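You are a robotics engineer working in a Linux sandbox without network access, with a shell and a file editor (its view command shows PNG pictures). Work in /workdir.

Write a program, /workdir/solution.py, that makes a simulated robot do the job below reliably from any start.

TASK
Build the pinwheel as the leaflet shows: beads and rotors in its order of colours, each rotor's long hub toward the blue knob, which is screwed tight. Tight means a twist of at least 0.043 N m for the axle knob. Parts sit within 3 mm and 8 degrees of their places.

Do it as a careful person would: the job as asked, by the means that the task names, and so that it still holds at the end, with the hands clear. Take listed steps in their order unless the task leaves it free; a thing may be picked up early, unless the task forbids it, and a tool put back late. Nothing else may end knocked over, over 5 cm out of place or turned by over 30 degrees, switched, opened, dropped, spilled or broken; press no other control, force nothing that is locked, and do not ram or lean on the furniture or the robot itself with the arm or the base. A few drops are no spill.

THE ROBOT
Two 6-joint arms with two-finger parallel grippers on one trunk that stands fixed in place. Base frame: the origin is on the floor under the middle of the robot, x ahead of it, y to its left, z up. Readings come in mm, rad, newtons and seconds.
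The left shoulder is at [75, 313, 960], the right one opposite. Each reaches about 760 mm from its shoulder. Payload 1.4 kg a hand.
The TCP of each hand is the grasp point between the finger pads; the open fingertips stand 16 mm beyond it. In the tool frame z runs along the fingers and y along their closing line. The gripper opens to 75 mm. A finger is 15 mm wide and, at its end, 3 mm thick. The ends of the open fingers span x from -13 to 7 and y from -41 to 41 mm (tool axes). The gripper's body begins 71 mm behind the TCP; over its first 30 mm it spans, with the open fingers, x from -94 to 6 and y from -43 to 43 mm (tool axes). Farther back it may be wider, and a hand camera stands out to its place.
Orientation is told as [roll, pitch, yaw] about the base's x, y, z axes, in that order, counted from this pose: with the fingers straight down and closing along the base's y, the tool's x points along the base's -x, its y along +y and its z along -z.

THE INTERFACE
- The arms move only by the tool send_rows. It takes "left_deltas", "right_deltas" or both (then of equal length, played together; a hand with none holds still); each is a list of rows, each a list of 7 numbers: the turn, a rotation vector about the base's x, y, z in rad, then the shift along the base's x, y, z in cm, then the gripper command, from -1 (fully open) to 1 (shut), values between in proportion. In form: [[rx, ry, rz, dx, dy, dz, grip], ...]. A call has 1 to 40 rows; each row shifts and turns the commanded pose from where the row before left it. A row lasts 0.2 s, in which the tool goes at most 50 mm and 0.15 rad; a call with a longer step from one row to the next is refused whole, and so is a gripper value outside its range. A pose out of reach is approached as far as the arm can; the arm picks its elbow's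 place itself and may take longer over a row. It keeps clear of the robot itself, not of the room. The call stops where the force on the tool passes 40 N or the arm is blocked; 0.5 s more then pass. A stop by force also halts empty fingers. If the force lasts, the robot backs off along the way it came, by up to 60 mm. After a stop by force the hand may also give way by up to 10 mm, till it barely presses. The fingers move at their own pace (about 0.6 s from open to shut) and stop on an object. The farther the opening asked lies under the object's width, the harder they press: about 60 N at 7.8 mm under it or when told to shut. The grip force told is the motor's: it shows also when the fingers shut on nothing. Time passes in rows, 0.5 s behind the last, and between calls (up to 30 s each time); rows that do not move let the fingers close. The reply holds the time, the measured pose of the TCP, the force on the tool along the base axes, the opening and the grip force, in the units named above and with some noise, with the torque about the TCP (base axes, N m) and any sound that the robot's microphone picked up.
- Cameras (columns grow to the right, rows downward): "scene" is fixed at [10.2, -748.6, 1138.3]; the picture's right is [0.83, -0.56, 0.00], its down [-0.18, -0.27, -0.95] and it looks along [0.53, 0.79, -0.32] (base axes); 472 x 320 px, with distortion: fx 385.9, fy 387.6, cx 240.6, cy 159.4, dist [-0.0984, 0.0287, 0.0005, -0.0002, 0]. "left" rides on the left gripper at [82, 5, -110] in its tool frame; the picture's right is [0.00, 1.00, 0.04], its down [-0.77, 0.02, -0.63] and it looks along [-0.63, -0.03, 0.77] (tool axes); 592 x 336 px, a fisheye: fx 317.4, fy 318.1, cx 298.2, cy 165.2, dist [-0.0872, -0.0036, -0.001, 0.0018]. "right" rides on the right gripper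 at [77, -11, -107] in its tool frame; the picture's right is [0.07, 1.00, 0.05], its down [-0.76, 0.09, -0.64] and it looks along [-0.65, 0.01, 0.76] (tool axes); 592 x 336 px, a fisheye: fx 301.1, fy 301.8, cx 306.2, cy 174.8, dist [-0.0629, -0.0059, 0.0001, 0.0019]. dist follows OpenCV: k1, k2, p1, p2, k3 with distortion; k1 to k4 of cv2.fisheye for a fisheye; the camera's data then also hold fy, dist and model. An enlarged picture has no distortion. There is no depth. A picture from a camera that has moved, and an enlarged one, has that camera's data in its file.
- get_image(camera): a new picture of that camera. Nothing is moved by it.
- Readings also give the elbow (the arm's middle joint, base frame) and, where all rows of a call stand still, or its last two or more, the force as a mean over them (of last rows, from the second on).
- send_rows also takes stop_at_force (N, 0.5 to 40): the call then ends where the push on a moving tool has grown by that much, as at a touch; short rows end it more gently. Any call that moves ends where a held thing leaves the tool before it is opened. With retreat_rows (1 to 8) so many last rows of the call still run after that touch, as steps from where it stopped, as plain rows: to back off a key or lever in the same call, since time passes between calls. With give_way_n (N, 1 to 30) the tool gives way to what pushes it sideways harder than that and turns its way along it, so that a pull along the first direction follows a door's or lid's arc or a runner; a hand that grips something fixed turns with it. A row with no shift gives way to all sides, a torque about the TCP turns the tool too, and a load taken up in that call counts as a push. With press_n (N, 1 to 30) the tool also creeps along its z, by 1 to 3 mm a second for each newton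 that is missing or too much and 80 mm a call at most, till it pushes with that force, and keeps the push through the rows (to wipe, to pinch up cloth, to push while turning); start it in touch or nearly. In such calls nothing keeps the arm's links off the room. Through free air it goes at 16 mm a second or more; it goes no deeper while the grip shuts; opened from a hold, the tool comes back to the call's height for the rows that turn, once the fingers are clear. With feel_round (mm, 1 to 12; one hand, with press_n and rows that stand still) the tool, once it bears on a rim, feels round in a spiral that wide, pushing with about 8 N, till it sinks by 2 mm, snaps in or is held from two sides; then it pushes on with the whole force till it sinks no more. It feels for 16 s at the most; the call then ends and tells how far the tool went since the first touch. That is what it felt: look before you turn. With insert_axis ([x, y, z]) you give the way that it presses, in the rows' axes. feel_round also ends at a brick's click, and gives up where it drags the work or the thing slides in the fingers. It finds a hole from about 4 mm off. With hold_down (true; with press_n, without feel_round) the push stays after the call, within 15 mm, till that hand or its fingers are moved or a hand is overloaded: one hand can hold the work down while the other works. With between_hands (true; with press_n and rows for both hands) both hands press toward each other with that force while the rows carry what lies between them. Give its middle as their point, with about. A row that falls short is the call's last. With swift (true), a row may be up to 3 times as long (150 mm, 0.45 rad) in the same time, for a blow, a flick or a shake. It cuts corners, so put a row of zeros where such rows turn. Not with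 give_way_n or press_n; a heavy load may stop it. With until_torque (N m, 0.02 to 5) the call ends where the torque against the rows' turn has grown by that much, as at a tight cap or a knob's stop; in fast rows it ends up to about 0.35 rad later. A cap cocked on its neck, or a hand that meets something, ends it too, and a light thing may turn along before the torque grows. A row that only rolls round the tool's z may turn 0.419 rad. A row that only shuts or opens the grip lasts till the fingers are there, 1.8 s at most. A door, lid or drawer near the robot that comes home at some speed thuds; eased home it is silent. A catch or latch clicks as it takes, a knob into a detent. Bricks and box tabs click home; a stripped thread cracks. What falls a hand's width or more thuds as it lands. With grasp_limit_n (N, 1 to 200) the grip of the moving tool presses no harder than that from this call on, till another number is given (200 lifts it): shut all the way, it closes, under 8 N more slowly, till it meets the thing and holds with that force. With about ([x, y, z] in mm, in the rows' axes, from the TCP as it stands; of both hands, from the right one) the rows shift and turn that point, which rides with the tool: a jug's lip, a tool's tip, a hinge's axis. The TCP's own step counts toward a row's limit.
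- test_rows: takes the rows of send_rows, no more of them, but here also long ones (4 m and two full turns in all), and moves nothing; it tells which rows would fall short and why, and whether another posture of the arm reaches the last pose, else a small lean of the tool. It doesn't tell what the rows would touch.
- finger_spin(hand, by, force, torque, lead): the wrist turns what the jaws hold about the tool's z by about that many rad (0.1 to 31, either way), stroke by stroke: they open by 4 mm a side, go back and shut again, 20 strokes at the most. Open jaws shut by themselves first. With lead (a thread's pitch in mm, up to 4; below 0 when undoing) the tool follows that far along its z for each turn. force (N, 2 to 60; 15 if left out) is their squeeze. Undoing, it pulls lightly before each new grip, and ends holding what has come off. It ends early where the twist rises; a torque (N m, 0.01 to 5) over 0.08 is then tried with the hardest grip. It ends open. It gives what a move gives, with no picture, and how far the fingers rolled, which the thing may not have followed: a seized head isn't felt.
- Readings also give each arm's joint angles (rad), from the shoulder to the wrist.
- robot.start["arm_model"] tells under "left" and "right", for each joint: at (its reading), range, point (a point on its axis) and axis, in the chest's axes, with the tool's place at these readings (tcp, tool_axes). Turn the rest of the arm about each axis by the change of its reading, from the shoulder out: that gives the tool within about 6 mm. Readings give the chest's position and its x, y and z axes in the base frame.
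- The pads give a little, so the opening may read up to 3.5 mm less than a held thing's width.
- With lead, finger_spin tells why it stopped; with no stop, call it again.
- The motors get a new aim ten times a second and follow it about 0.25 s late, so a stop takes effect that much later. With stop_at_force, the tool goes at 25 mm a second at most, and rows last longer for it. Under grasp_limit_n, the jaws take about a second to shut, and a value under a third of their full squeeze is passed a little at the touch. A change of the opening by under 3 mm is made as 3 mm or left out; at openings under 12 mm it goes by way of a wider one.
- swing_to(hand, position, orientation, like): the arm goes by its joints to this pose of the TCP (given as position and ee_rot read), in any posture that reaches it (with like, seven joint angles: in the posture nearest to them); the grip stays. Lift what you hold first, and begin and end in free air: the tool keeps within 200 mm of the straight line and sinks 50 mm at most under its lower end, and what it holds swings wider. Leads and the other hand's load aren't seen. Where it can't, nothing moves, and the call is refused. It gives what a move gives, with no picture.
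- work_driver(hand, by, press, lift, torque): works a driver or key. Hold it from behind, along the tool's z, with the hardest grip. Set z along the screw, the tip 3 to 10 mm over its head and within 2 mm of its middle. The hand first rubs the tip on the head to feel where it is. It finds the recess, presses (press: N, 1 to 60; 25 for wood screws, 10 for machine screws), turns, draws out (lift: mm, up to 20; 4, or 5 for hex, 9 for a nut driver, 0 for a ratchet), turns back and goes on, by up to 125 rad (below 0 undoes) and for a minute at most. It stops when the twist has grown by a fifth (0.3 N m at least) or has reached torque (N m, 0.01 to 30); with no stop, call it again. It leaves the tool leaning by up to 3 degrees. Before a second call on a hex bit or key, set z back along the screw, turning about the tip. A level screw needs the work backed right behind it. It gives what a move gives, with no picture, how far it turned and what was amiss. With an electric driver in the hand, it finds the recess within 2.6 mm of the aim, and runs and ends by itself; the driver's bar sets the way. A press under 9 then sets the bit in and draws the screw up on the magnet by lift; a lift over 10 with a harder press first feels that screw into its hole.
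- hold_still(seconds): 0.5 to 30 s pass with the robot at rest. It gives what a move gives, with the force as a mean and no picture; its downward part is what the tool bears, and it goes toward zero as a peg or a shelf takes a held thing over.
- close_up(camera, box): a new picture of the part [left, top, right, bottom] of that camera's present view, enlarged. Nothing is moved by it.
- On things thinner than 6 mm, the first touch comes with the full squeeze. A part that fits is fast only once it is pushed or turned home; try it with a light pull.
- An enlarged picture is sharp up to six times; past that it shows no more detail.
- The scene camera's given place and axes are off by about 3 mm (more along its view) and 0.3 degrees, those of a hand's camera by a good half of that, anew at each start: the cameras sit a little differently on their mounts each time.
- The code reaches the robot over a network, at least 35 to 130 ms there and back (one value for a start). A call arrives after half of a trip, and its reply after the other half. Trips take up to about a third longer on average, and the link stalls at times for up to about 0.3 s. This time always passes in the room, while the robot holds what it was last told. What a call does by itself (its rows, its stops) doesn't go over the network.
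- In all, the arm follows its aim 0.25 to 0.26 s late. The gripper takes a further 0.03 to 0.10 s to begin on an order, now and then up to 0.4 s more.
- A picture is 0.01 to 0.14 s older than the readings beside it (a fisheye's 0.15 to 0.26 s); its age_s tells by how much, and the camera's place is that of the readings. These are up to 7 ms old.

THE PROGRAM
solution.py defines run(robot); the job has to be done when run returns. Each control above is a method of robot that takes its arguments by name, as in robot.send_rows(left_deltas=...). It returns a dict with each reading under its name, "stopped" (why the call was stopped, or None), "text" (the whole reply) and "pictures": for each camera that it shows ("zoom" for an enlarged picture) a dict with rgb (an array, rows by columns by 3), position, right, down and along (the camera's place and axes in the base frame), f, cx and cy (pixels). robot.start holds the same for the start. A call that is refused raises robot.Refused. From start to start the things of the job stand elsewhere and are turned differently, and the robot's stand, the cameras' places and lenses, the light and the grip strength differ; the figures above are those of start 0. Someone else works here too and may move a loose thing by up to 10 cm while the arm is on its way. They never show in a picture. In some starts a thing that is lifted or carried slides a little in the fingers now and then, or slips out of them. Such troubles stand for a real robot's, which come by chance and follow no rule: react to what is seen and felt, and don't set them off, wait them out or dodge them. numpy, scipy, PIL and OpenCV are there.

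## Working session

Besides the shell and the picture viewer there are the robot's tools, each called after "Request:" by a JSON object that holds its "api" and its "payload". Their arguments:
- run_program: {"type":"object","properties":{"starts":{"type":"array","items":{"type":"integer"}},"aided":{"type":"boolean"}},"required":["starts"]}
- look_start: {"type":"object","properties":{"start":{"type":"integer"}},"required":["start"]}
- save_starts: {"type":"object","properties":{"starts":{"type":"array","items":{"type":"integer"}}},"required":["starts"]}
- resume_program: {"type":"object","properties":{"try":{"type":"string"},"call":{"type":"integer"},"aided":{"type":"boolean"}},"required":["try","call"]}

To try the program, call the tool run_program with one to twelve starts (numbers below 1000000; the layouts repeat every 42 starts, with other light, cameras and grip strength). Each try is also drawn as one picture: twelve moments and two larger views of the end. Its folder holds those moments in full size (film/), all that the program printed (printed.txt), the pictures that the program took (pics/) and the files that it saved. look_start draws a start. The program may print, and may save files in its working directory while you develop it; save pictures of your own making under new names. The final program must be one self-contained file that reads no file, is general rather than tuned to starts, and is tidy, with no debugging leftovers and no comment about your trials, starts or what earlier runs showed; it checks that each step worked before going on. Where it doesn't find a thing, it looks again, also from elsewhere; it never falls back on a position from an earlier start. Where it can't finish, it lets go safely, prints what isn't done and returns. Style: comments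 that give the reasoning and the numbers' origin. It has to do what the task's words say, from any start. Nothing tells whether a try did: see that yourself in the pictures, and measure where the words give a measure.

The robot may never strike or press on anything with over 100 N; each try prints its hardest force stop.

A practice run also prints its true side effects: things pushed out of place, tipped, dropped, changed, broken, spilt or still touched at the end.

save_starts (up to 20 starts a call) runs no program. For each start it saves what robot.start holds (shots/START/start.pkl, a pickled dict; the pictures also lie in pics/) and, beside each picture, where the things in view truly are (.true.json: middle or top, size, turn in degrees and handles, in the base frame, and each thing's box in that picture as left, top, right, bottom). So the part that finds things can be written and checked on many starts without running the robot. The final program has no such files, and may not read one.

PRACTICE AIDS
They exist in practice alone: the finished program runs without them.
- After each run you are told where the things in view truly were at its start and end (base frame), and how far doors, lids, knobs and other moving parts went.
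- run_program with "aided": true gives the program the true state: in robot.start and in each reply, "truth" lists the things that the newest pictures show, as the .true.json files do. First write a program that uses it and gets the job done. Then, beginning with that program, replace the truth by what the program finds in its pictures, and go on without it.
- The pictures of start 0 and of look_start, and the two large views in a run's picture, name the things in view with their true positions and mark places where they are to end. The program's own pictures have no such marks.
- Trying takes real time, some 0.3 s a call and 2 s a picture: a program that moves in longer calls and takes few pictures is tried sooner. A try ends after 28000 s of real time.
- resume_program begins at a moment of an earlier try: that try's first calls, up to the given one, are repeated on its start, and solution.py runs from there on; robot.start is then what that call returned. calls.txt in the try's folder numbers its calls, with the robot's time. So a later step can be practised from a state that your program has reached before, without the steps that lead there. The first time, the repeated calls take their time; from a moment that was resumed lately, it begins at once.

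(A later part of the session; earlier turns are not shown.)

View /workdir/runs/063_start387/film.png

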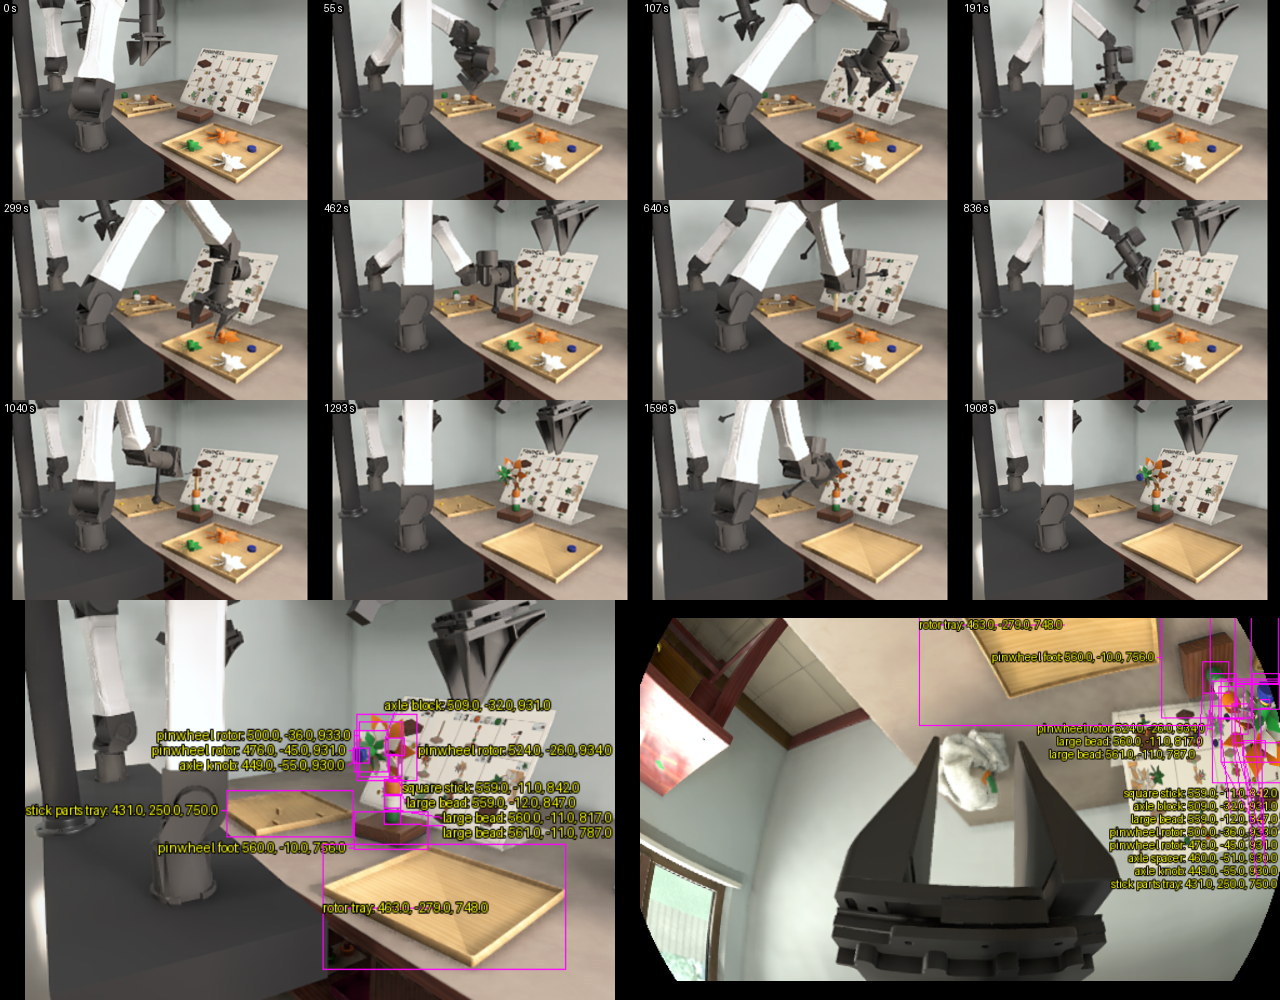

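Request:
{"api": "run_program", "payload": {"starts": [20,21,22,23,24,25,26,27,28,29,30,31]}}

```text
start 20: the program ran to its end; ended at 1828 s after 748 calls; force stops 0; side effects: none; picture: runs/064_start20/film.png
truly, at the start (base frame, mm): pinwheel foot middle [497.0, 31.0, 760.0], turned 171.0 degrees; square stick middle [364.0, 183.0, 762.0], turned -77.0 degrees; axle block middle [346.0, 247.0, 765.0], turned 91.0 degrees; pinwheel rotor middle [522.0, -168.0, 763.0], turned -37.0 degrees; large bead middle [401.0, 330.0, 764.0], turned -62.0 degrees; pinwheel rotor middle [449.0, -336.0, 763.0], turned 119.0 degrees; large bead middle [235.0, 423.0, 759.0], turned -105.0 degrees; pinwheel rotor middle [338.0, -194.0, 763.0], turned 99.0 degrees; large bead middle [336.0, 439.0, 759.0], turned -77.0 degrees; axle spacer middle [246.0, 223.0, 754.0], turned -106.0 degrees; axle spacer middle [225.0, 300.0, 754.0], turned -19.0 degrees; axle knob middle [587.0, -264.0, 757.0], turned -49.0 degrees; stick parts tray middle [344.0, 271.0, 755.0], turned -77.0 degrees; rotor tray middle [463.0, -251.0, 753.0], turned -75.0 degrees; pinwheel leaflet middle [679.0, 81.0, 878.0], turned -76.0 degrees
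truly, at the end (base frame, mm): pinwheel foot middle [496.0, 32.0, 760.0], turned 170.0 degrees; axle block middle [489.0, -21.0, 925.0], turned -10.0 degrees; pinwheel rotor middle [492.0, -6.0, 928.0], turned 175.0 degrees; large bead middle [497.0, 30.0, 846.0], turned -11.0 degrees; pinwheel rotor middle [488.0, -30.0, 927.0], turned 175.0 degrees; large bead middle [497.0, 31.0, 818.0], turned 126.0 degrees; pinwheel rotor middle [484.0, -54.0, 926.0], turned 153.0 degrees; large bead middle [497.0, 31.0, 789.0], turned -169.0 degrees; axle spacer middle [481.0, -70.0, 925.0], turned 170.0 degrees; axle knob middle [479.0, -81.0, 925.0], turned 163.0 degrees; stick parts tray middle [343.0, 271.0, 755.0], turned -77.0 degrees; rotor tray middle [463.0, -251.0, 753.0], turned -75.0 degrees
The pinwheel is built and its knob is tight.

start 21: the program ran to its end; ended at 1627 s after 690 calls; force stops 0; side effects: none; picture: runs/064_start21/film.png
truly, at the start (base frame, mm): pinwheel foot middle [543.0, 85.0, 754.0], turned -7.0 degrees; square stick middle [400.0, 224.0, 754.0], turned 101.0 degrees; axle block middle [391.0, 273.0, 759.0], turned -76.0 degrees; pinwheel rotor middle [533.0, -134.0, 756.0], turned -98.0 degrees; large bead middle [508.0, 440.0, 753.0], turned -173.0 degrees; pinwheel rotor middle [404.0, -253.0, 756.0], turned -154.0 degrees; large bead middle [329.0, 363.0, 758.0], turned -141.0 degrees; pinwheel rotor middle [386.0, -102.0, 756.0], turned 122.0 degrees; large bead middle [282.0, 470.0, 753.0], turned -160.0 degrees; axle spacer middle [271.0, 206.0, 748.0], turned -136.0 degrees; axle spacer middle [299.0, 246.0, 748.0], turned 180.0 degrees; axle knob middle [569.0, -310.0, 750.0], turned 140.0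 degrees; stick parts tray middle [377.0, 298.0, 749.0], turned -76.0 degrees; rotor tray middle [495.0, -194.0, 745.0], turned -81.0 degrees; pinwheel leaflet middle [741.0, 121.0, 871.0], turned -78.0 degrees
truly, at the end (base frame, mm): pinwheel foot middle [542.0, 85.0, 754.0], turned -8.0 degrees; square stick middle [540.0, 86.0, 839.0], turned 82.0 degrees; axle block middle [487.0, 94.0, 926.0], turned -98.0 degrees; pinwheel rotor middle [503.0, 92.0, 930.0], turned 82.0 degrees; large bead middle [540.0, 85.0, 843.0], turned 170.0 degrees; pinwheel rotor middle [478.0, 96.0, 928.0], turned 84.0 degrees; large bead middle [540.0, 85.0, 814.0], turned 127.0 degrees; pinwheel rotor middle [452.0, 99.0, 927.0], turned -98.0 degrees; large bead middle [541.0, 85.0, 784.0], turned -140.0 degrees; axle spacer middle [521.0, 90.0, 931.0], turned -94.0 degrees; axle spacer middle [435.0, 102.0, 926.0], turned 82.0 degrees; axle knob middle [424.0, 103.0, 926.0], turned 108.0 degrees; stick parts tray middle [377.0, 298.0, 749.0], turned -77.0 degrees; rotor tray middle [495.0, -194.0, 745.0], turned -81.0 degrees
The pinwheel is built and its knob is tight.

start 22: the program ran to its end; ended at 862 s after 399 calls; force stops 0; side effects: none; picture: runs/064_start22/film.png
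truly, at the start (base frame, mm): pinwheel foot middle [424.0, -143.0, 755.0], turned 15.0 degrees; square stick middle [443.0, 43.0, 758.0], turned 84.0 degrees; axle block middle [457.0, 110.0, 761.0], turned 91.0 degrees; pinwheel rotor middle [334.0, -319.0, 757.0], turned 70.0 degrees; large bead middle [649.0, 200.0, 754.0], turned 10.0 degrees; pinwheel rotor middle [223.0, -438.0, 757.0], turned -146.0 degrees; large bead middle [482.0, 200.0, 760.0], turned 103.0 degrees; pinwheel rotor middle [222.0, -275.0, 757.0], turned 6.0 degrees; large bead middle [309.0, 261.0, 754.0], turned 61.0 degrees; axle spacer middle [370.0, 221.0, 749.0], turned 125.0 degrees; axle spacer middle [336.0, 90.0, 749.0], turned 37.0 degrees; axle knob middle [472.0, -481.0, 746.0], turned -86.0 degrees; stick parts tray middle [449.0, 123.0, 750.0], turned -101.0 degrees; rotor tray middle [292.0, -372.0, 747.0], turned -102.0 degrees; pinwheel leaflet middle [692.0, -116.0, 872.0], turned -96.0 degrees
truly, at the end (base frame, mm): pinwheel foot middle [424.0, -143.0, 755.0], turned 15.0 degrees; square stick middle [423.0, -144.0, 840.0], turned 15.0 degrees; axle block middle [371.0, -158.0, 929.0], turned -75.0 degrees; pinwheel rotor middle [334.0, -319.0, 757.0], turned 70.0 degrees; large bead middle [423.0, -145.0, 845.0], turned -75.0 degrees; pinwheel rotor middle [223.0, -438.0, 757.0], turned -146.0 degrees; large bead middle [423.0, -143.0, 815.0], turned 108.0 degrees; pinwheel rotor middle [222.0, -275.0, 757.0], turned 6.0 degrees; large bead middle [424.0, -143.0, 786.0], turned 31.0 degrees; axle spacer middle [322.0, -119.0, 747.0], turned 179.0 degrees; axle knob middle [472.0, -481.0, 746.0], turned -86.0 degrees; rotor tray middle [292.0, -372.0, 747.0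], turned -102.0 degrees; stick parts tray middle [449.0, 123.0, 750.0], turned -101.0 degrees
the yellow spacer slipped out of the fingers; starting that step afresh
The pinwheel isn't finished: the yellow spacer is nowhere to be seen. Fitted so far: wooden stick, green bead, white bead, orange bead, brown block; all other parts are still to be fitted.

start 23: the program ran to its end; ended at 1709 s after 701 calls; force stops 0; side effects: none; picture: runs/064_start23/film.png
truly, at the start (base frame, mm): pinwheel foot middle [459.0, -113.0, 753.0], turned -101.0 degrees; square stick middle [368.0, 51.0, 754.0], turned 85.0 degrees; axle block middle [370.0, 102.0, 759.0], turned -88.0 degrees; pinwheel rotor middle [365.0, -363.0, 755.0], turned -10.0 degrees; large bead middle [451.0, 162.0, 757.0], turned 87.0 degrees; pinwheel rotor middle [258.0, -469.0, 755.0], turned 22.0 degrees; large bead middle [315.0, 285.0, 752.0], turned -54.0 degrees; pinwheel rotor middle [214.0, -326.0, 756.0], turned 127.0 degrees; large bead middle [235.0, 324.0, 752.0], turned 35.0 degrees; axle spacer middle [202.0, 53.0, 742.0], turned 46.0 degrees; axle spacer middle [286.0, 111.0, 747.0], turned 174.0 degrees; axle knob middle [486.0, -525.0, 745.0], turned -45.0 degrees; stick parts tray middle [362.0, 128.0, 749.0], turned -88.0 degrees; rotor tray middle [311.0, -426.0, 745.0], turned -92.0 degrees; pinwheel leaflet middle [634.0, -124.0, 871.0], turned -91.0 degrees
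truly, at the end (base frame, mm): pinwheel foot middle [459.0, -113.0, 753.0], turned -101.0 degrees; square stick middle [458.0, -114.0, 834.0], turned 79.0 degrees; axle block middle [448.0, -165.0, 919.0], turned -11.0 degrees; pinwheel rotor middle [451.0, -150.0, 922.0], turned 169.0 degrees; large bead middle [459.0, -114.0, 839.0], turned 37.0 degrees; pinwheel rotor middle [446.0, -174.0, 921.0], turned -14.0 degrees; large bead middle [459.0, -113.0, 811.0], turned 23.0 degrees; pinwheel rotor middle [441.0, -198.0, 920.0], turned 165.0 degrees; large bead middle [459.0, -113.0, 782.0], turned -83.0 degrees; axle spacer middle [438.0, -214.0, 919.0], turned 169.0 degrees; axle spacer middle [454.0, -133.0, 923.0], turned -11.0 degrees; axle knob middle [436.0, -225.0, 919.0], turned 98.0 degrees; rotor tray middle [311.0, -426.0, 745.0], turned -92.0 degrees; stick parts tray middle [362.0, 128.0, 749.0], turned -88.0 degrees
the yellow spacer isn't where it was; starting that step afresh
the blue knob slipped out of the fingers; starting that step afresh
The pinwheel isn't finished: the right arm was stopped: stopped in row 1 (right hand): the held thing left the tool; the commanded pose is now the measured one. Fitted so far: wooden stick, green bead, white bead, orange bead, brown block, yellow spacer, orange rotor, white rotor, green rotor, yellow spacer; all other parts are still to be fitted.

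start 24: the program ran to its end; ended at 1698 s after 721 calls; force stops 0; side effects: none; picture: runs/064_start24/film.png
truly, at the start (base frame, mm): pinwheel foot middle [551.0, -156.0, 762.0], turned -1.0 degrees; square stick middle [497.0, -4.0, 766.0], turned -98.0 degrees; axle block middle [522.0, 69.0, 768.0], turned -85.0 degrees; pinwheel rotor middle [557.0, -364.0, 765.0], turned 138.0 degrees; large bead middle [627.0, 160.0, 767.0], turned -75.0 degrees; pinwheel rotor middle [420.0, -444.0, 765.0], turned -171.0 degrees; large bead middle [422.0, 276.0, 761.0], turned 24.0 degrees; pinwheel rotor middle [453.0, -304.0, 765.0], turned 155.0 degrees; large bead middle [496.0, 273.0, 761.0], turned 19.0 degrees; axle spacer middle [427.0, 96.0, 757.0], turned 19.0 degrees; axle spacer middle [372.0, 154.0, 751.0], turned 5.0 degrees; axle knob middle [544.0, -519.0, 759.0], turned -46.0 degrees; stick parts tray middle [509.0, 81.0, 758.0], turned -98.0 degrees; rotor tray middle [512.0, -414.0, 755.0], turned -105.0 degrees
truly, at the end (base frame, mm): pinwheel foot middle [551.0, -156.0, 762.0], turned -1.0 degrees; square stick middle [550.0, -157.0, 843.0], turned 179.0 degrees; axle block middle [498.0, -158.0, 928.0], turned -91.0 degrees; pinwheel rotor middle [513.0, -158.0, 931.0], turned -89.0 degrees; large bead middle [550.0, -158.0, 848.0], turned -85.0 degrees; pinwheel rotor middle [489.0, -157.0, 929.0], turned -94.0 degrees; large bead middle [550.0, -157.0, 820.0], turned -11.0 degrees; pinwheel rotor middle [464.0, -157.0, 928.0], turned -91.0 degrees; large bead middle [551.0, -157.0, 791.0], turned 50.0 degrees; axle spacer middle [448.0, -156.0, 927.0], turned 91.0 degrees; axle knob middle [437.0, -156.0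, 927.0], turned -87.0 degrees; rotor tray middle [512.0, -414.0, 755.0], turned -105.0 degrees; stick parts tray middle [510.0, 81.0, 758.0], turned -98.0 degrees
The pinwheel is built and its knob is tight.

start 25: the program ran to its end; ended at 1786 s after 734 calls; force stops 0; side effects: none; picture: runs/064_start25/film.png
truly, at the start (base frame, mm): pinwheel foot middle [419.0, -35.0, 755.0], turned 6.0 degrees; square stick middle [371.0, 111.0, 756.0], turned -83.0 degrees; axle block middle [355.0, 155.0, 761.0], turned -77.0 degrees; pinwheel rotor middle [506.0, -288.0, 757.0], turned -74.0 degrees; large bead middle [414.0, 247.0, 759.0], turned 157.0 degrees; pinwheel rotor middle [370.0, -425.0, 757.0], turned -76.0 degrees; large bead middle [319.0, 347.0, 754.0], turned 140.0 degrees; pinwheel rotor middle [354.0, -288.0, 757.0], turned -155.0 degrees; large bead middle [231.0, 323.0, 754.0], turned -125.0 degrees; axle spacer middle [257.0, 256.0, 750.0], turned -40.0 degrees; axle spacer middle [245.0, 135.0, 750.0], turned 141.0 degrees; axle knob middle [607.0, -384.0, 752.0], turned 28.0 degrees; stick parts tray middle [343.0, 177.0, 751.0], turned -77.0 degrees; rotor tray middle [465.0, -347.0, 748.0], turned -86.0 degrees; pinwheel leaflet middle [706.0, 26.0, 873.0], turned -74.0 degrees
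truly, at the end (base frame, mm): pinwheel foot middle [419.0, -35.0, 755.0], turned 6.0 degrees; square stick middle [420.0, -36.0, 835.0], turned -84.0 degrees; axle block middle [426.0, -87.0, 917.0], turned 6.0 degrees; pinwheel rotor middle [425.0, -72.0, 920.0], turned -175.0 degrees; large bead middle [421.0, -36.0, 839.0], turned 96.0 degrees; pinwheel rotor middle [427.0, -96.0, 919.0], turned -175.0 degrees; large bead middle [420.0, -36.0, 811.0], turned 106.0 degrees; pinwheel rotor middle [429.0, -120.0, 918.0], turned 2.0 degrees; large bead middle [420.0, -35.0, 784.0], turned 87.0 degrees; axle spacer middle [431.0, -136.0, 917.0], turned -175.0 degrees; axle knob middle [432.0, -146.0, 917.0], turned 6.0 degrees; rotor tray middle [465.0, -347.0, 748.0], turned -86.0 degrees; stick parts tray middle [344.0, 177.0, 751.0], turned -77.0 degrees
The pinwheel is built and its knob is tight.

start 26: the program ran to its end; ended at 1773 s after 783 calls; force stops 0; side effects: none; picture: runs/064_start26/film.png
truly, at the start (base frame, mm): pinwheel foot middle [445.0, -84.0, 752.0], turned 19.0 degrees; square stick middle [442.0, 113.0, 753.0], turned 84.0 degrees; axle block middle [447.0, 186.0, 755.0], turned -91.0 degrees; pinwheel rotor middle [505.0, -269.0, 754.0], turned 47.0 degrees; large bead middle [624.0, 265.0, 751.0], turned -106.0 degrees; pinwheel rotor middle [366.0, -343.0, 754.0], turned -5.0 degrees; large bead middle [436.0, 384.0, 751.0], turned 7.0 degrees; pinwheel rotor middle [333.0, -230.0, 754.0], turned -87.0 degrees; large bead middle [409.0, 283.0, 755.0], turned 106.0 degrees; axle spacer middle [343.0, 159.0, 745.0], turned -96.0 degrees; axle spacer middle [326.0, 233.0, 745.0], turned -22.0 degrees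; axle knob middle [564.0, -368.0, 748.0], turned -35.0 degrees; stick parts tray middle [441.0, 210.0, 745.0], turned -91.0 degrees; rotor tray middle [443.0, -324.0, 743.0], turned -88.0 degrees
truly, at the end (base frame, mm): pinwheel foot middle [445.0, -84.0, 752.0], turned 20.0 degrees; square stick middle [444.0, -86.0, 837.0], turned -70.0 degrees; axle block middle [393.0, -105.0, 926.0], turned -70.0 degrees; pinwheel rotor middle [409.0, -100.0, 929.0], turned 107.0 degrees; large bead middle [444.0, -86.0, 842.0], turned -112.0 degrees; pinwheel rotor middle [384.0, -109.0, 928.0], turned 110.0 degrees; large bead middle [445.0, -85.0, 812.0], turned -114.0 degrees; pinwheel rotor middle [360.0, -117.0, 927.0], turned -85.0 degrees; large bead middle [445.0, -85.0, 783.0], turned 103.0 degrees; axle spacer middle [344.0, -123.0, 926.0], turned -74.0 degrees; axle knob middle [333.0, -127.0, 926.0], turned 97.0 degrees; rotor tray middle [443.0, -324.0, 743.0], turned -88.0 degrees; stick parts tray middle [441.0, 210.0, 745.0], turned -91.0 degrees
The pinwheel is built and its knob is tight.

start 27: the program ran to its end; ended at 81 s after 38 calls; force stops 0; side effects: none; picture: runs/064_start27/film.png
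truly, at the start (base frame, mm): pinwheel foot middle [532.0, -253.0, 755.0], turned -161.0 degrees; square stick middle [454.0, -47.0, 757.0], turned -107.0 degrees; axle block middle [447.0, 11.0, 759.0], turned 95.0 degrees; pinwheel rotor middle [471.0, -435.0, 758.0], turned -55.0 degrees; large bead middle [396.0, 142.0, 759.0], turned -87.0 degrees; pinwheel rotor middle [310.0, -570.0, 758.0], turned -119.0 degrees; large bead middle [503.0, 128.0, 759.0], turned 60.0 degrees; pinwheel rotor middle [313.0, -378.0, 758.0], turned -75.0 degrees; large bead middle [602.0, 117.0, 759.0], turned 88.0 degrees; axle spacer middle [451.0, 40.0, 749.0], turned 162.0 degrees; axle spacer middle [364.0, 81.0, 749.0], turned 61.0 degrees; axle knob middle [333.0, -487.0, 752.0], turned -156.0 degrees; rotor tray middle [403.0, -490.0, 748.0], turned -96.0 degrees; stick parts tray middle [468.0, 32.0, 750.0], turned -102.0 degrees; pinwheel leaflet middle [759.0, -240.0, 873.0], turned -94.0 degrees
truly, at the end (base frame, mm): pinwheel foot middle [532.0, -253.0, 755.0], turned -161.0 degrees; square stick middle [454.0, -47.0, 757.0], turned -107.0 degrees; axle block middle [447.0, 11.0, 759.0], turned 95.0 degrees; pinwheel rotor middle [471.0, -435.0, 758.0], turned -55.0 degrees; large bead middle [396.0, 142.0, 759.0], turned -87.0 degrees; pinwheel rotor middle [310.0, -570.0, 758.0], turned -119.0 degrees; large bead middle [503.0, 128.0, 759.0], turned 60.0 degrees; pinwheel rotor middle [313.0, -378.0, 758.0], turned -75.0 degrees; large bead middle [602.0, 117.0, 759.0], turned 88.0 degrees; axle spacer middle [451.0, 40.0, 749.0], turned 162.0 degrees; axle spacer middle [364.0, 81.0, 749.0], turned 61.0 degrees; axle knob middle [333.0, -487.0, 752.0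], turned -156.0 degrees; stick parts tray middle [468.0, 32.0, 750.0], turned -102.0 degrees; rotor tray middle [403.0, -490.0, 748.0], turned -96.0 degrees; pinwheel leaflet middle [759.0, -240.0, 873.0], turned -94.0 degrees
the left arm can't take that pose; calibrating afresh
The pinwheel isn't finished: the left arm can't take that pose. Fitted so far: nothing; all other parts are still to be fitted.
The hands couldn't be taken clear: the left arm can't take that pose.

start 28: the program ran to its end; ended at 1686 s after 756 calls; force stops 0; side effects: none; picture: runs/064_start28/film.png
truly, at the start (base frame, mm): pinwheel foot middle [432.0, -93.0, 749.0], turned 24.0 degrees; square stick middle [350.0, 32.0, 751.0], turned 94.0 degrees; axle block middle [372.0, 102.0, 753.0], turned -93.0 degrees; pinwheel rotor middle [424.0, -410.0, 751.0], turned -7.0 degrees; large bead middle [432.0, 145.0, 753.0], turned -79.0 degrees; pinwheel rotor middle [279.0, -476.0, 751.0], turned -1.0 degrees; large bead middle [315.0, 198.0, 753.0], turned 72.0 degrees; pinwheel rotor middle [280.0, -342.0, 751.0], turned -101.0 degrees; large bead middle [237.0, 297.0, 748.0], turned 127.0 degrees; axle spacer middle [303.0, 69.0, 743.0], turned -169.0 degrees; axle spacer middle [316.0, 163.0, 743.0], turned 119.0 degrees; axle knob middle [384.0, -521.0, 746.0], turned -157.0 degrees; stick parts tray middle [355.0, 120.0, 743.0], turned -91.0 degrees; rotor tray middle [371.0, -444.0, 741.0], turned -93.0 degrees; pinwheel leaflet middle [646.0, -87.0, 866.0], turned -88.0 degrees
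truly, at the end (base frame, mm): pinwheel foot middle [432.0, -93.0, 749.0], turned 24.0 degrees; square stick middle [431.0, -94.0, 832.0], turned 24.0 degrees; axle block middle [383.0, -116.0, 919.0], turned -66.0 degrees; pinwheel rotor middle [397.0, -110.0, 922.0], turned -66.0 degrees; large bead middle [432.0, -94.0, 837.0], turned -108.0 degrees; pinwheel rotor middle [374.0, -120.0, 921.0], turned -69.0 degrees; large bead middle [432.0, -94.0, 808.0], turned 24.0 degrees; pinwheel rotor middle [351.0, -130.0, 919.0], turned -70.0 degrees; large bead middle [432.0, -93.0, 779.0], turned 54.0 degrees; axle spacer middle [336.0, -137.0, 919.0], turned 114.0 degrees; axle knob middle [325.0, -141.0, 919.0], turned -69.0 degrees; rotor tray middle [371.0, -444.0, 741.0], turned -93.0 degrees; stick parts tray middle [356.0, 119.0, 743.0], turned -91.0 degrees
The pinwheel is built and its knob is tight.

start 29: the program ran to its end; ended at 1632 s after 686 calls; force stops 0; side effects: none; picture: runs/064_start29/film.png
truly, at the start (base frame, mm): pinwheel foot middle [582.0, -90.0, 765.0], turned 147.0 degrees; square stick middle [457.0, 63.0, 768.0], turned 107.0 degrees; axle block middle [445.0, 120.0, 771.0], turned -80.0 degrees; pinwheel rotor middle [605.0, -311.0, 767.0], turned -163.0 degrees; large bead middle [505.0, 193.0, 770.0], turned 71.0 degrees; pinwheel rotor middle [568.0, -461.0, 768.0], turned 25.0 degrees; large bead middle [409.0, 327.0, 764.0], turned -111.0 degrees; pinwheel rotor middle [484.0, -304.0, 767.0], turned 156.0 degrees; large bead middle [246.0, 258.0, 764.0], turned -75.0 degrees; axle spacer middle [345.0, 75.0, 759.0], turned -96.0 degrees; axle spacer middle [328.0, 104.0, 759.0], turned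 59.0 degrees; axle knob middle [680.0, -407.0, 761.0], turned -166.0 degrees; stick parts tray middle [434.0, 143.0, 760.0], turned -80.0 degrees
truly, at the end (base frame, mm): pinwheel foot middle [582.0, -90.0, 765.0], turned 147.0 degrees; square stick middle [582.0, -92.0, 851.0], turned 57.0 degrees; axle block middle [553.0, -138.0, 939.0], turned -33.0 degrees; pinwheel rotor middle [562.0, -123.0, 942.0], turned 147.0 degrees; large bead middle [582.0, -92.0, 855.0], turned 62.0 degrees; pinwheel rotor middle [548.0, -145.0, 941.0], turned -33.0 degrees; large bead middle [582.0, -91.0, 826.0], turned -56.0 degrees; pinwheel rotor middle [534.0, -167.0, 940.0], turned -31.0 degrees; large bead middle [582.0, -91.0, 796.0], turned -124.0 degrees; axle spacer middle [524.0, -182.0, 939.0], turned 143.0 degrees; axle spacer middle [572.0, -108.0, 943.0], turned 144.0 degrees; axle knob middle [518.0, -191.0, 939.0], turned 145.0 degrees; stick parts tray middle [434.0, 143.0, 760.0], turned -80.0 degrees; rotor tray middle [582.0, -369.0, 757.0], turned -79.0 degrees
no grip suits the brown block; starting that step afresh
The pinwheel is built and its knob is tight.

start 30: the program ran to its end; ended at 19 s after 14 calls; force stops 0; side effects: none; picture: runs/064_start30/film.png
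truly, at the start (base frame, mm): pinwheel foot middle [499.0, -291.0, 762.0], turned -6.0 degrees; square stick middle [482.0, -101.0, 761.0], turned 89.0 degrees; axle block middle [478.0, -50.0, 766.0], turned 66.0 degrees; pinwheel rotor middle [436.0, -494.0, 764.0], turned 78.0 degrees; large bead middle [709.0, 67.0, 761.0], turned -166.0 degrees; pinwheel rotor middle [311.0, -584.0, 764.0], turned -9.0 degrees; large bead middle [361.0, 151.0, 761.0], turned -166.0 degrees; pinwheel rotor middle [311.0, -438.0, 764.0], turned 64.0 degrees; large bead middle [353.0, 81.0, 761.0], turned -180.0 degrees; axle spacer middle [389.0, -23.0, 756.0], turned -144.0 degrees; axle spacer middle [429.0, 34.0, 756.0], turned -98.0 degrees; axle knob middle [421.0, -677.0, 758.0], turned 49.0 degrees; rotor tray middle [358.0, -537.0, 754.0], turned -105.0 degrees
truly, at the end (base frame, mm): pinwheel foot middle [499.0, -291.0, 762.0], turned -6.0 degrees; square stick middle [482.0, -101.0, 761.0], turned 89.0 degrees; axle block middle [478.0, -50.0, 766.0], turned 66.0 degrees; pinwheel rotor middle [436.0, -494.0, 764.0], turned 78.0 degrees; large bead middle [709.0, 67.0, 761.0], turned -166.0 degrees; pinwheel rotor middle [311.0, -584.0, 764.0], turned -9.0 degrees; large bead middle [361.0, 151.0, 761.0], turned -166.0 degrees; pinwheel rotor middle [311.0, -438.0, 764.0], turned 64.0 degrees; large bead middle [353.0, 81.0, 761.0], turned -180.0 degrees; axle spacer middle [389.0, -23.0, 756.0], turned -144.0 degrees; axle spacer middle [429.0, 34.0, 756.0], turned -98.0 degrees; axle knob middle [421.0, -677.0, 758.0], turned 49.0 degrees; stick parts tray middle [498.0, -20.0, 756.0], turned -102.0 degrees
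the left arm can't take that pose; calibrating afresh
The pinwheel isn't finished: the left arm can't take that pose. Fitted so far: nothing; all other parts are still to be fitted.
The hands couldn't be taken clear: the left arm can't take that pose.

start 31: the program ran to its end; ended at 1911 s after 770 calls; force stops 0; side effects: none; picture: runs/064_start31/film.png
truly, at the start (base frame, mm): pinwheel foot middle [465.0, -197.0, 753.0], turned -15.0 degrees; square stick middle [399.0, -37.0, 753.0], turned 64.0 degrees; axle block middle [418.0, 2.0, 758.0], turned -106.0 degrees; pinwheel rotor middle [384.0, -443.0, 755.0], turned 151.0 degrees; large bead middle [344.0, 168.0, 757.0], turned -145.0 degrees; pinwheel rotor middle [236.0, -506.0, 755.0], turned -163.0 degrees; large bead middle [431.0, 223.0, 752.0], turned 58.0 degrees; pinwheel rotor middle [250.0, -359.0, 755.0], turned -49.0 degrees; large bead middle [494.0, 75.0, 757.0], turned -40.0 degrees; axle spacer middle [280.0, 79.0, 742.0], turned -61.0 degrees; axle spacer middle [356.0, 81.0, 747.0], turned 155.0 degrees; axle knob middle [349.0, -607.0, 750.0], turned 51.0 degrees; rotor tray middle [316.0, -475.0, 746.0], turned -104.0 degrees; stick parts tray middle [418.0, 29.0, 748.0], turned -106.0 degrees; pinwheel leaflet middle [676.0, -252.0, 871.0], turned -98.0 degrees
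truly, at the end (base frame, mm): pinwheel foot middle [462.0, -196.0, 753.0], turned -15.0 degrees; square stick middle [463.0, -198.0, 832.0], turned 75.0 degrees; axle block middle [450.0, -248.0, 915.0], turned -15.0 degrees; pinwheel rotor middle [455.0, -233.0, 918.0], turned -18.0 degrees; large bead middle [463.0, -199.0, 837.0], turned 108.0 degrees; pinwheel rotor middle [448.0, -256.0, 917.0], turned 162.0 degrees; large bead middle [462.0, -198.0, 809.0], turned -29.0 degrees; pinwheel rotor middle [442.0, -279.0, 916.0], turned -11.0 degrees; large bead middle [462.0, -197.0, 782.0], turned -122.0 degrees; axle spacer middle [437.0, -295.0, 915.0], turned -32.0 degrees; axle spacer middle [459.0, -217.0, 919.0], turned -16.0 degrees; axle knob middle [435.0, -305.0, 915.0], turned 160.0 degrees; rotor tray middle [316.0, -475.0, 746.0], turned -104.0 degrees; stick parts tray middle [418.0, 29.0, 748.0], turned -106.0 degrees; pinwheel leaflet middle [676.0, -252.0, 871.0], turned -98.0 degrees
The pinwheel is built and its knob is tight.
```

```bash
cd /workdir; ls runs/064_start22 runs/064_start22/film; ls runs/064_start22/pics | wc -l; grep -n "" runs/064_start22/calls.txt | sed -n 318,375p | cut -c1-260
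```

```text
runs/064_start22:
calls.txt
film
film.png
pics
printed.txt
solution.py

runs/064_start22/film:
00_0s.png
01_25s.png
02_76s.png
03_110s.png
04_148s.png
05_195s.png
06_283s.png
07_357s.png
08_445s.png
09_551s.png
10_763s.png
11_862s.png
294
318:318 697.4 s close_up
319:319 697.9 s close_up
320:320 699.5 s send_rows
321:321 700.4 s send_rows
322:322 701.4 s send_rows
323:323 702.4 s send_rows
324:324 703.5 s send_rows
325:325 704.9 s send_rows
326:326 705.5 s close_up
327:327 706.0 s close_up
328:328 713.2 s send_rows
329:329 714.8 s send_rows
330:330 715.8 s send_rows
331:331 716.9 s send_rows
332:332 717.9 s send_rows
333:333 718.9 s send_rows
334:334 719.9 s send_rows
335:335 721.0 s send_rows
336:336 722.0 s send_rows
337:337 723.2 s send_rows
338:338 724.2 s send_rows
339:339 725.9 s send_rows
340:340 729.2 s send_rows
341:341 729.7 s close_up
342:342 735.1 s send_rows
343:343 735.6 s close_up
344:344 740.9 s send_rows
345:345 741.4 s close_up
346:346 742.5 s send_rows
347:347 743.7 s send_rows
348:348 745.5 s send_rows
349:349 746.5 s send_rows
350:350 747.4 s send_rows
351:351 748.8 s send_rows
352:352 750.8 s send_rows
353:353 757.3 s send_rows
354:354 762.0 s send_rows
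355:355 762.5 s get_image
356:356 765.5 s send_rows
357:357 766.0 s get_image
358:358 774.0 s send_rows
359:359 774.5 s get_image
360:360 777.0 s send_rows
361:361 777.5 s get_image
362:362 779.8 s send_rows
363:363 780.3 s get_image
364:364 785.4 s send_rows
365:365 785.9 s close_up
366:366 791.2 s send_rows
367:367 791.7 s get_image
368:368 793.8 s send_rows
369:369 794.3 s get_image
370:370 797.5 s send_rows
371:371 798.0 s get_image
372:372 801.9 s send_rows
373:373 802.4 s get_image
374:374 804.9 s send_rows
375:375 805.4 s get_image
```

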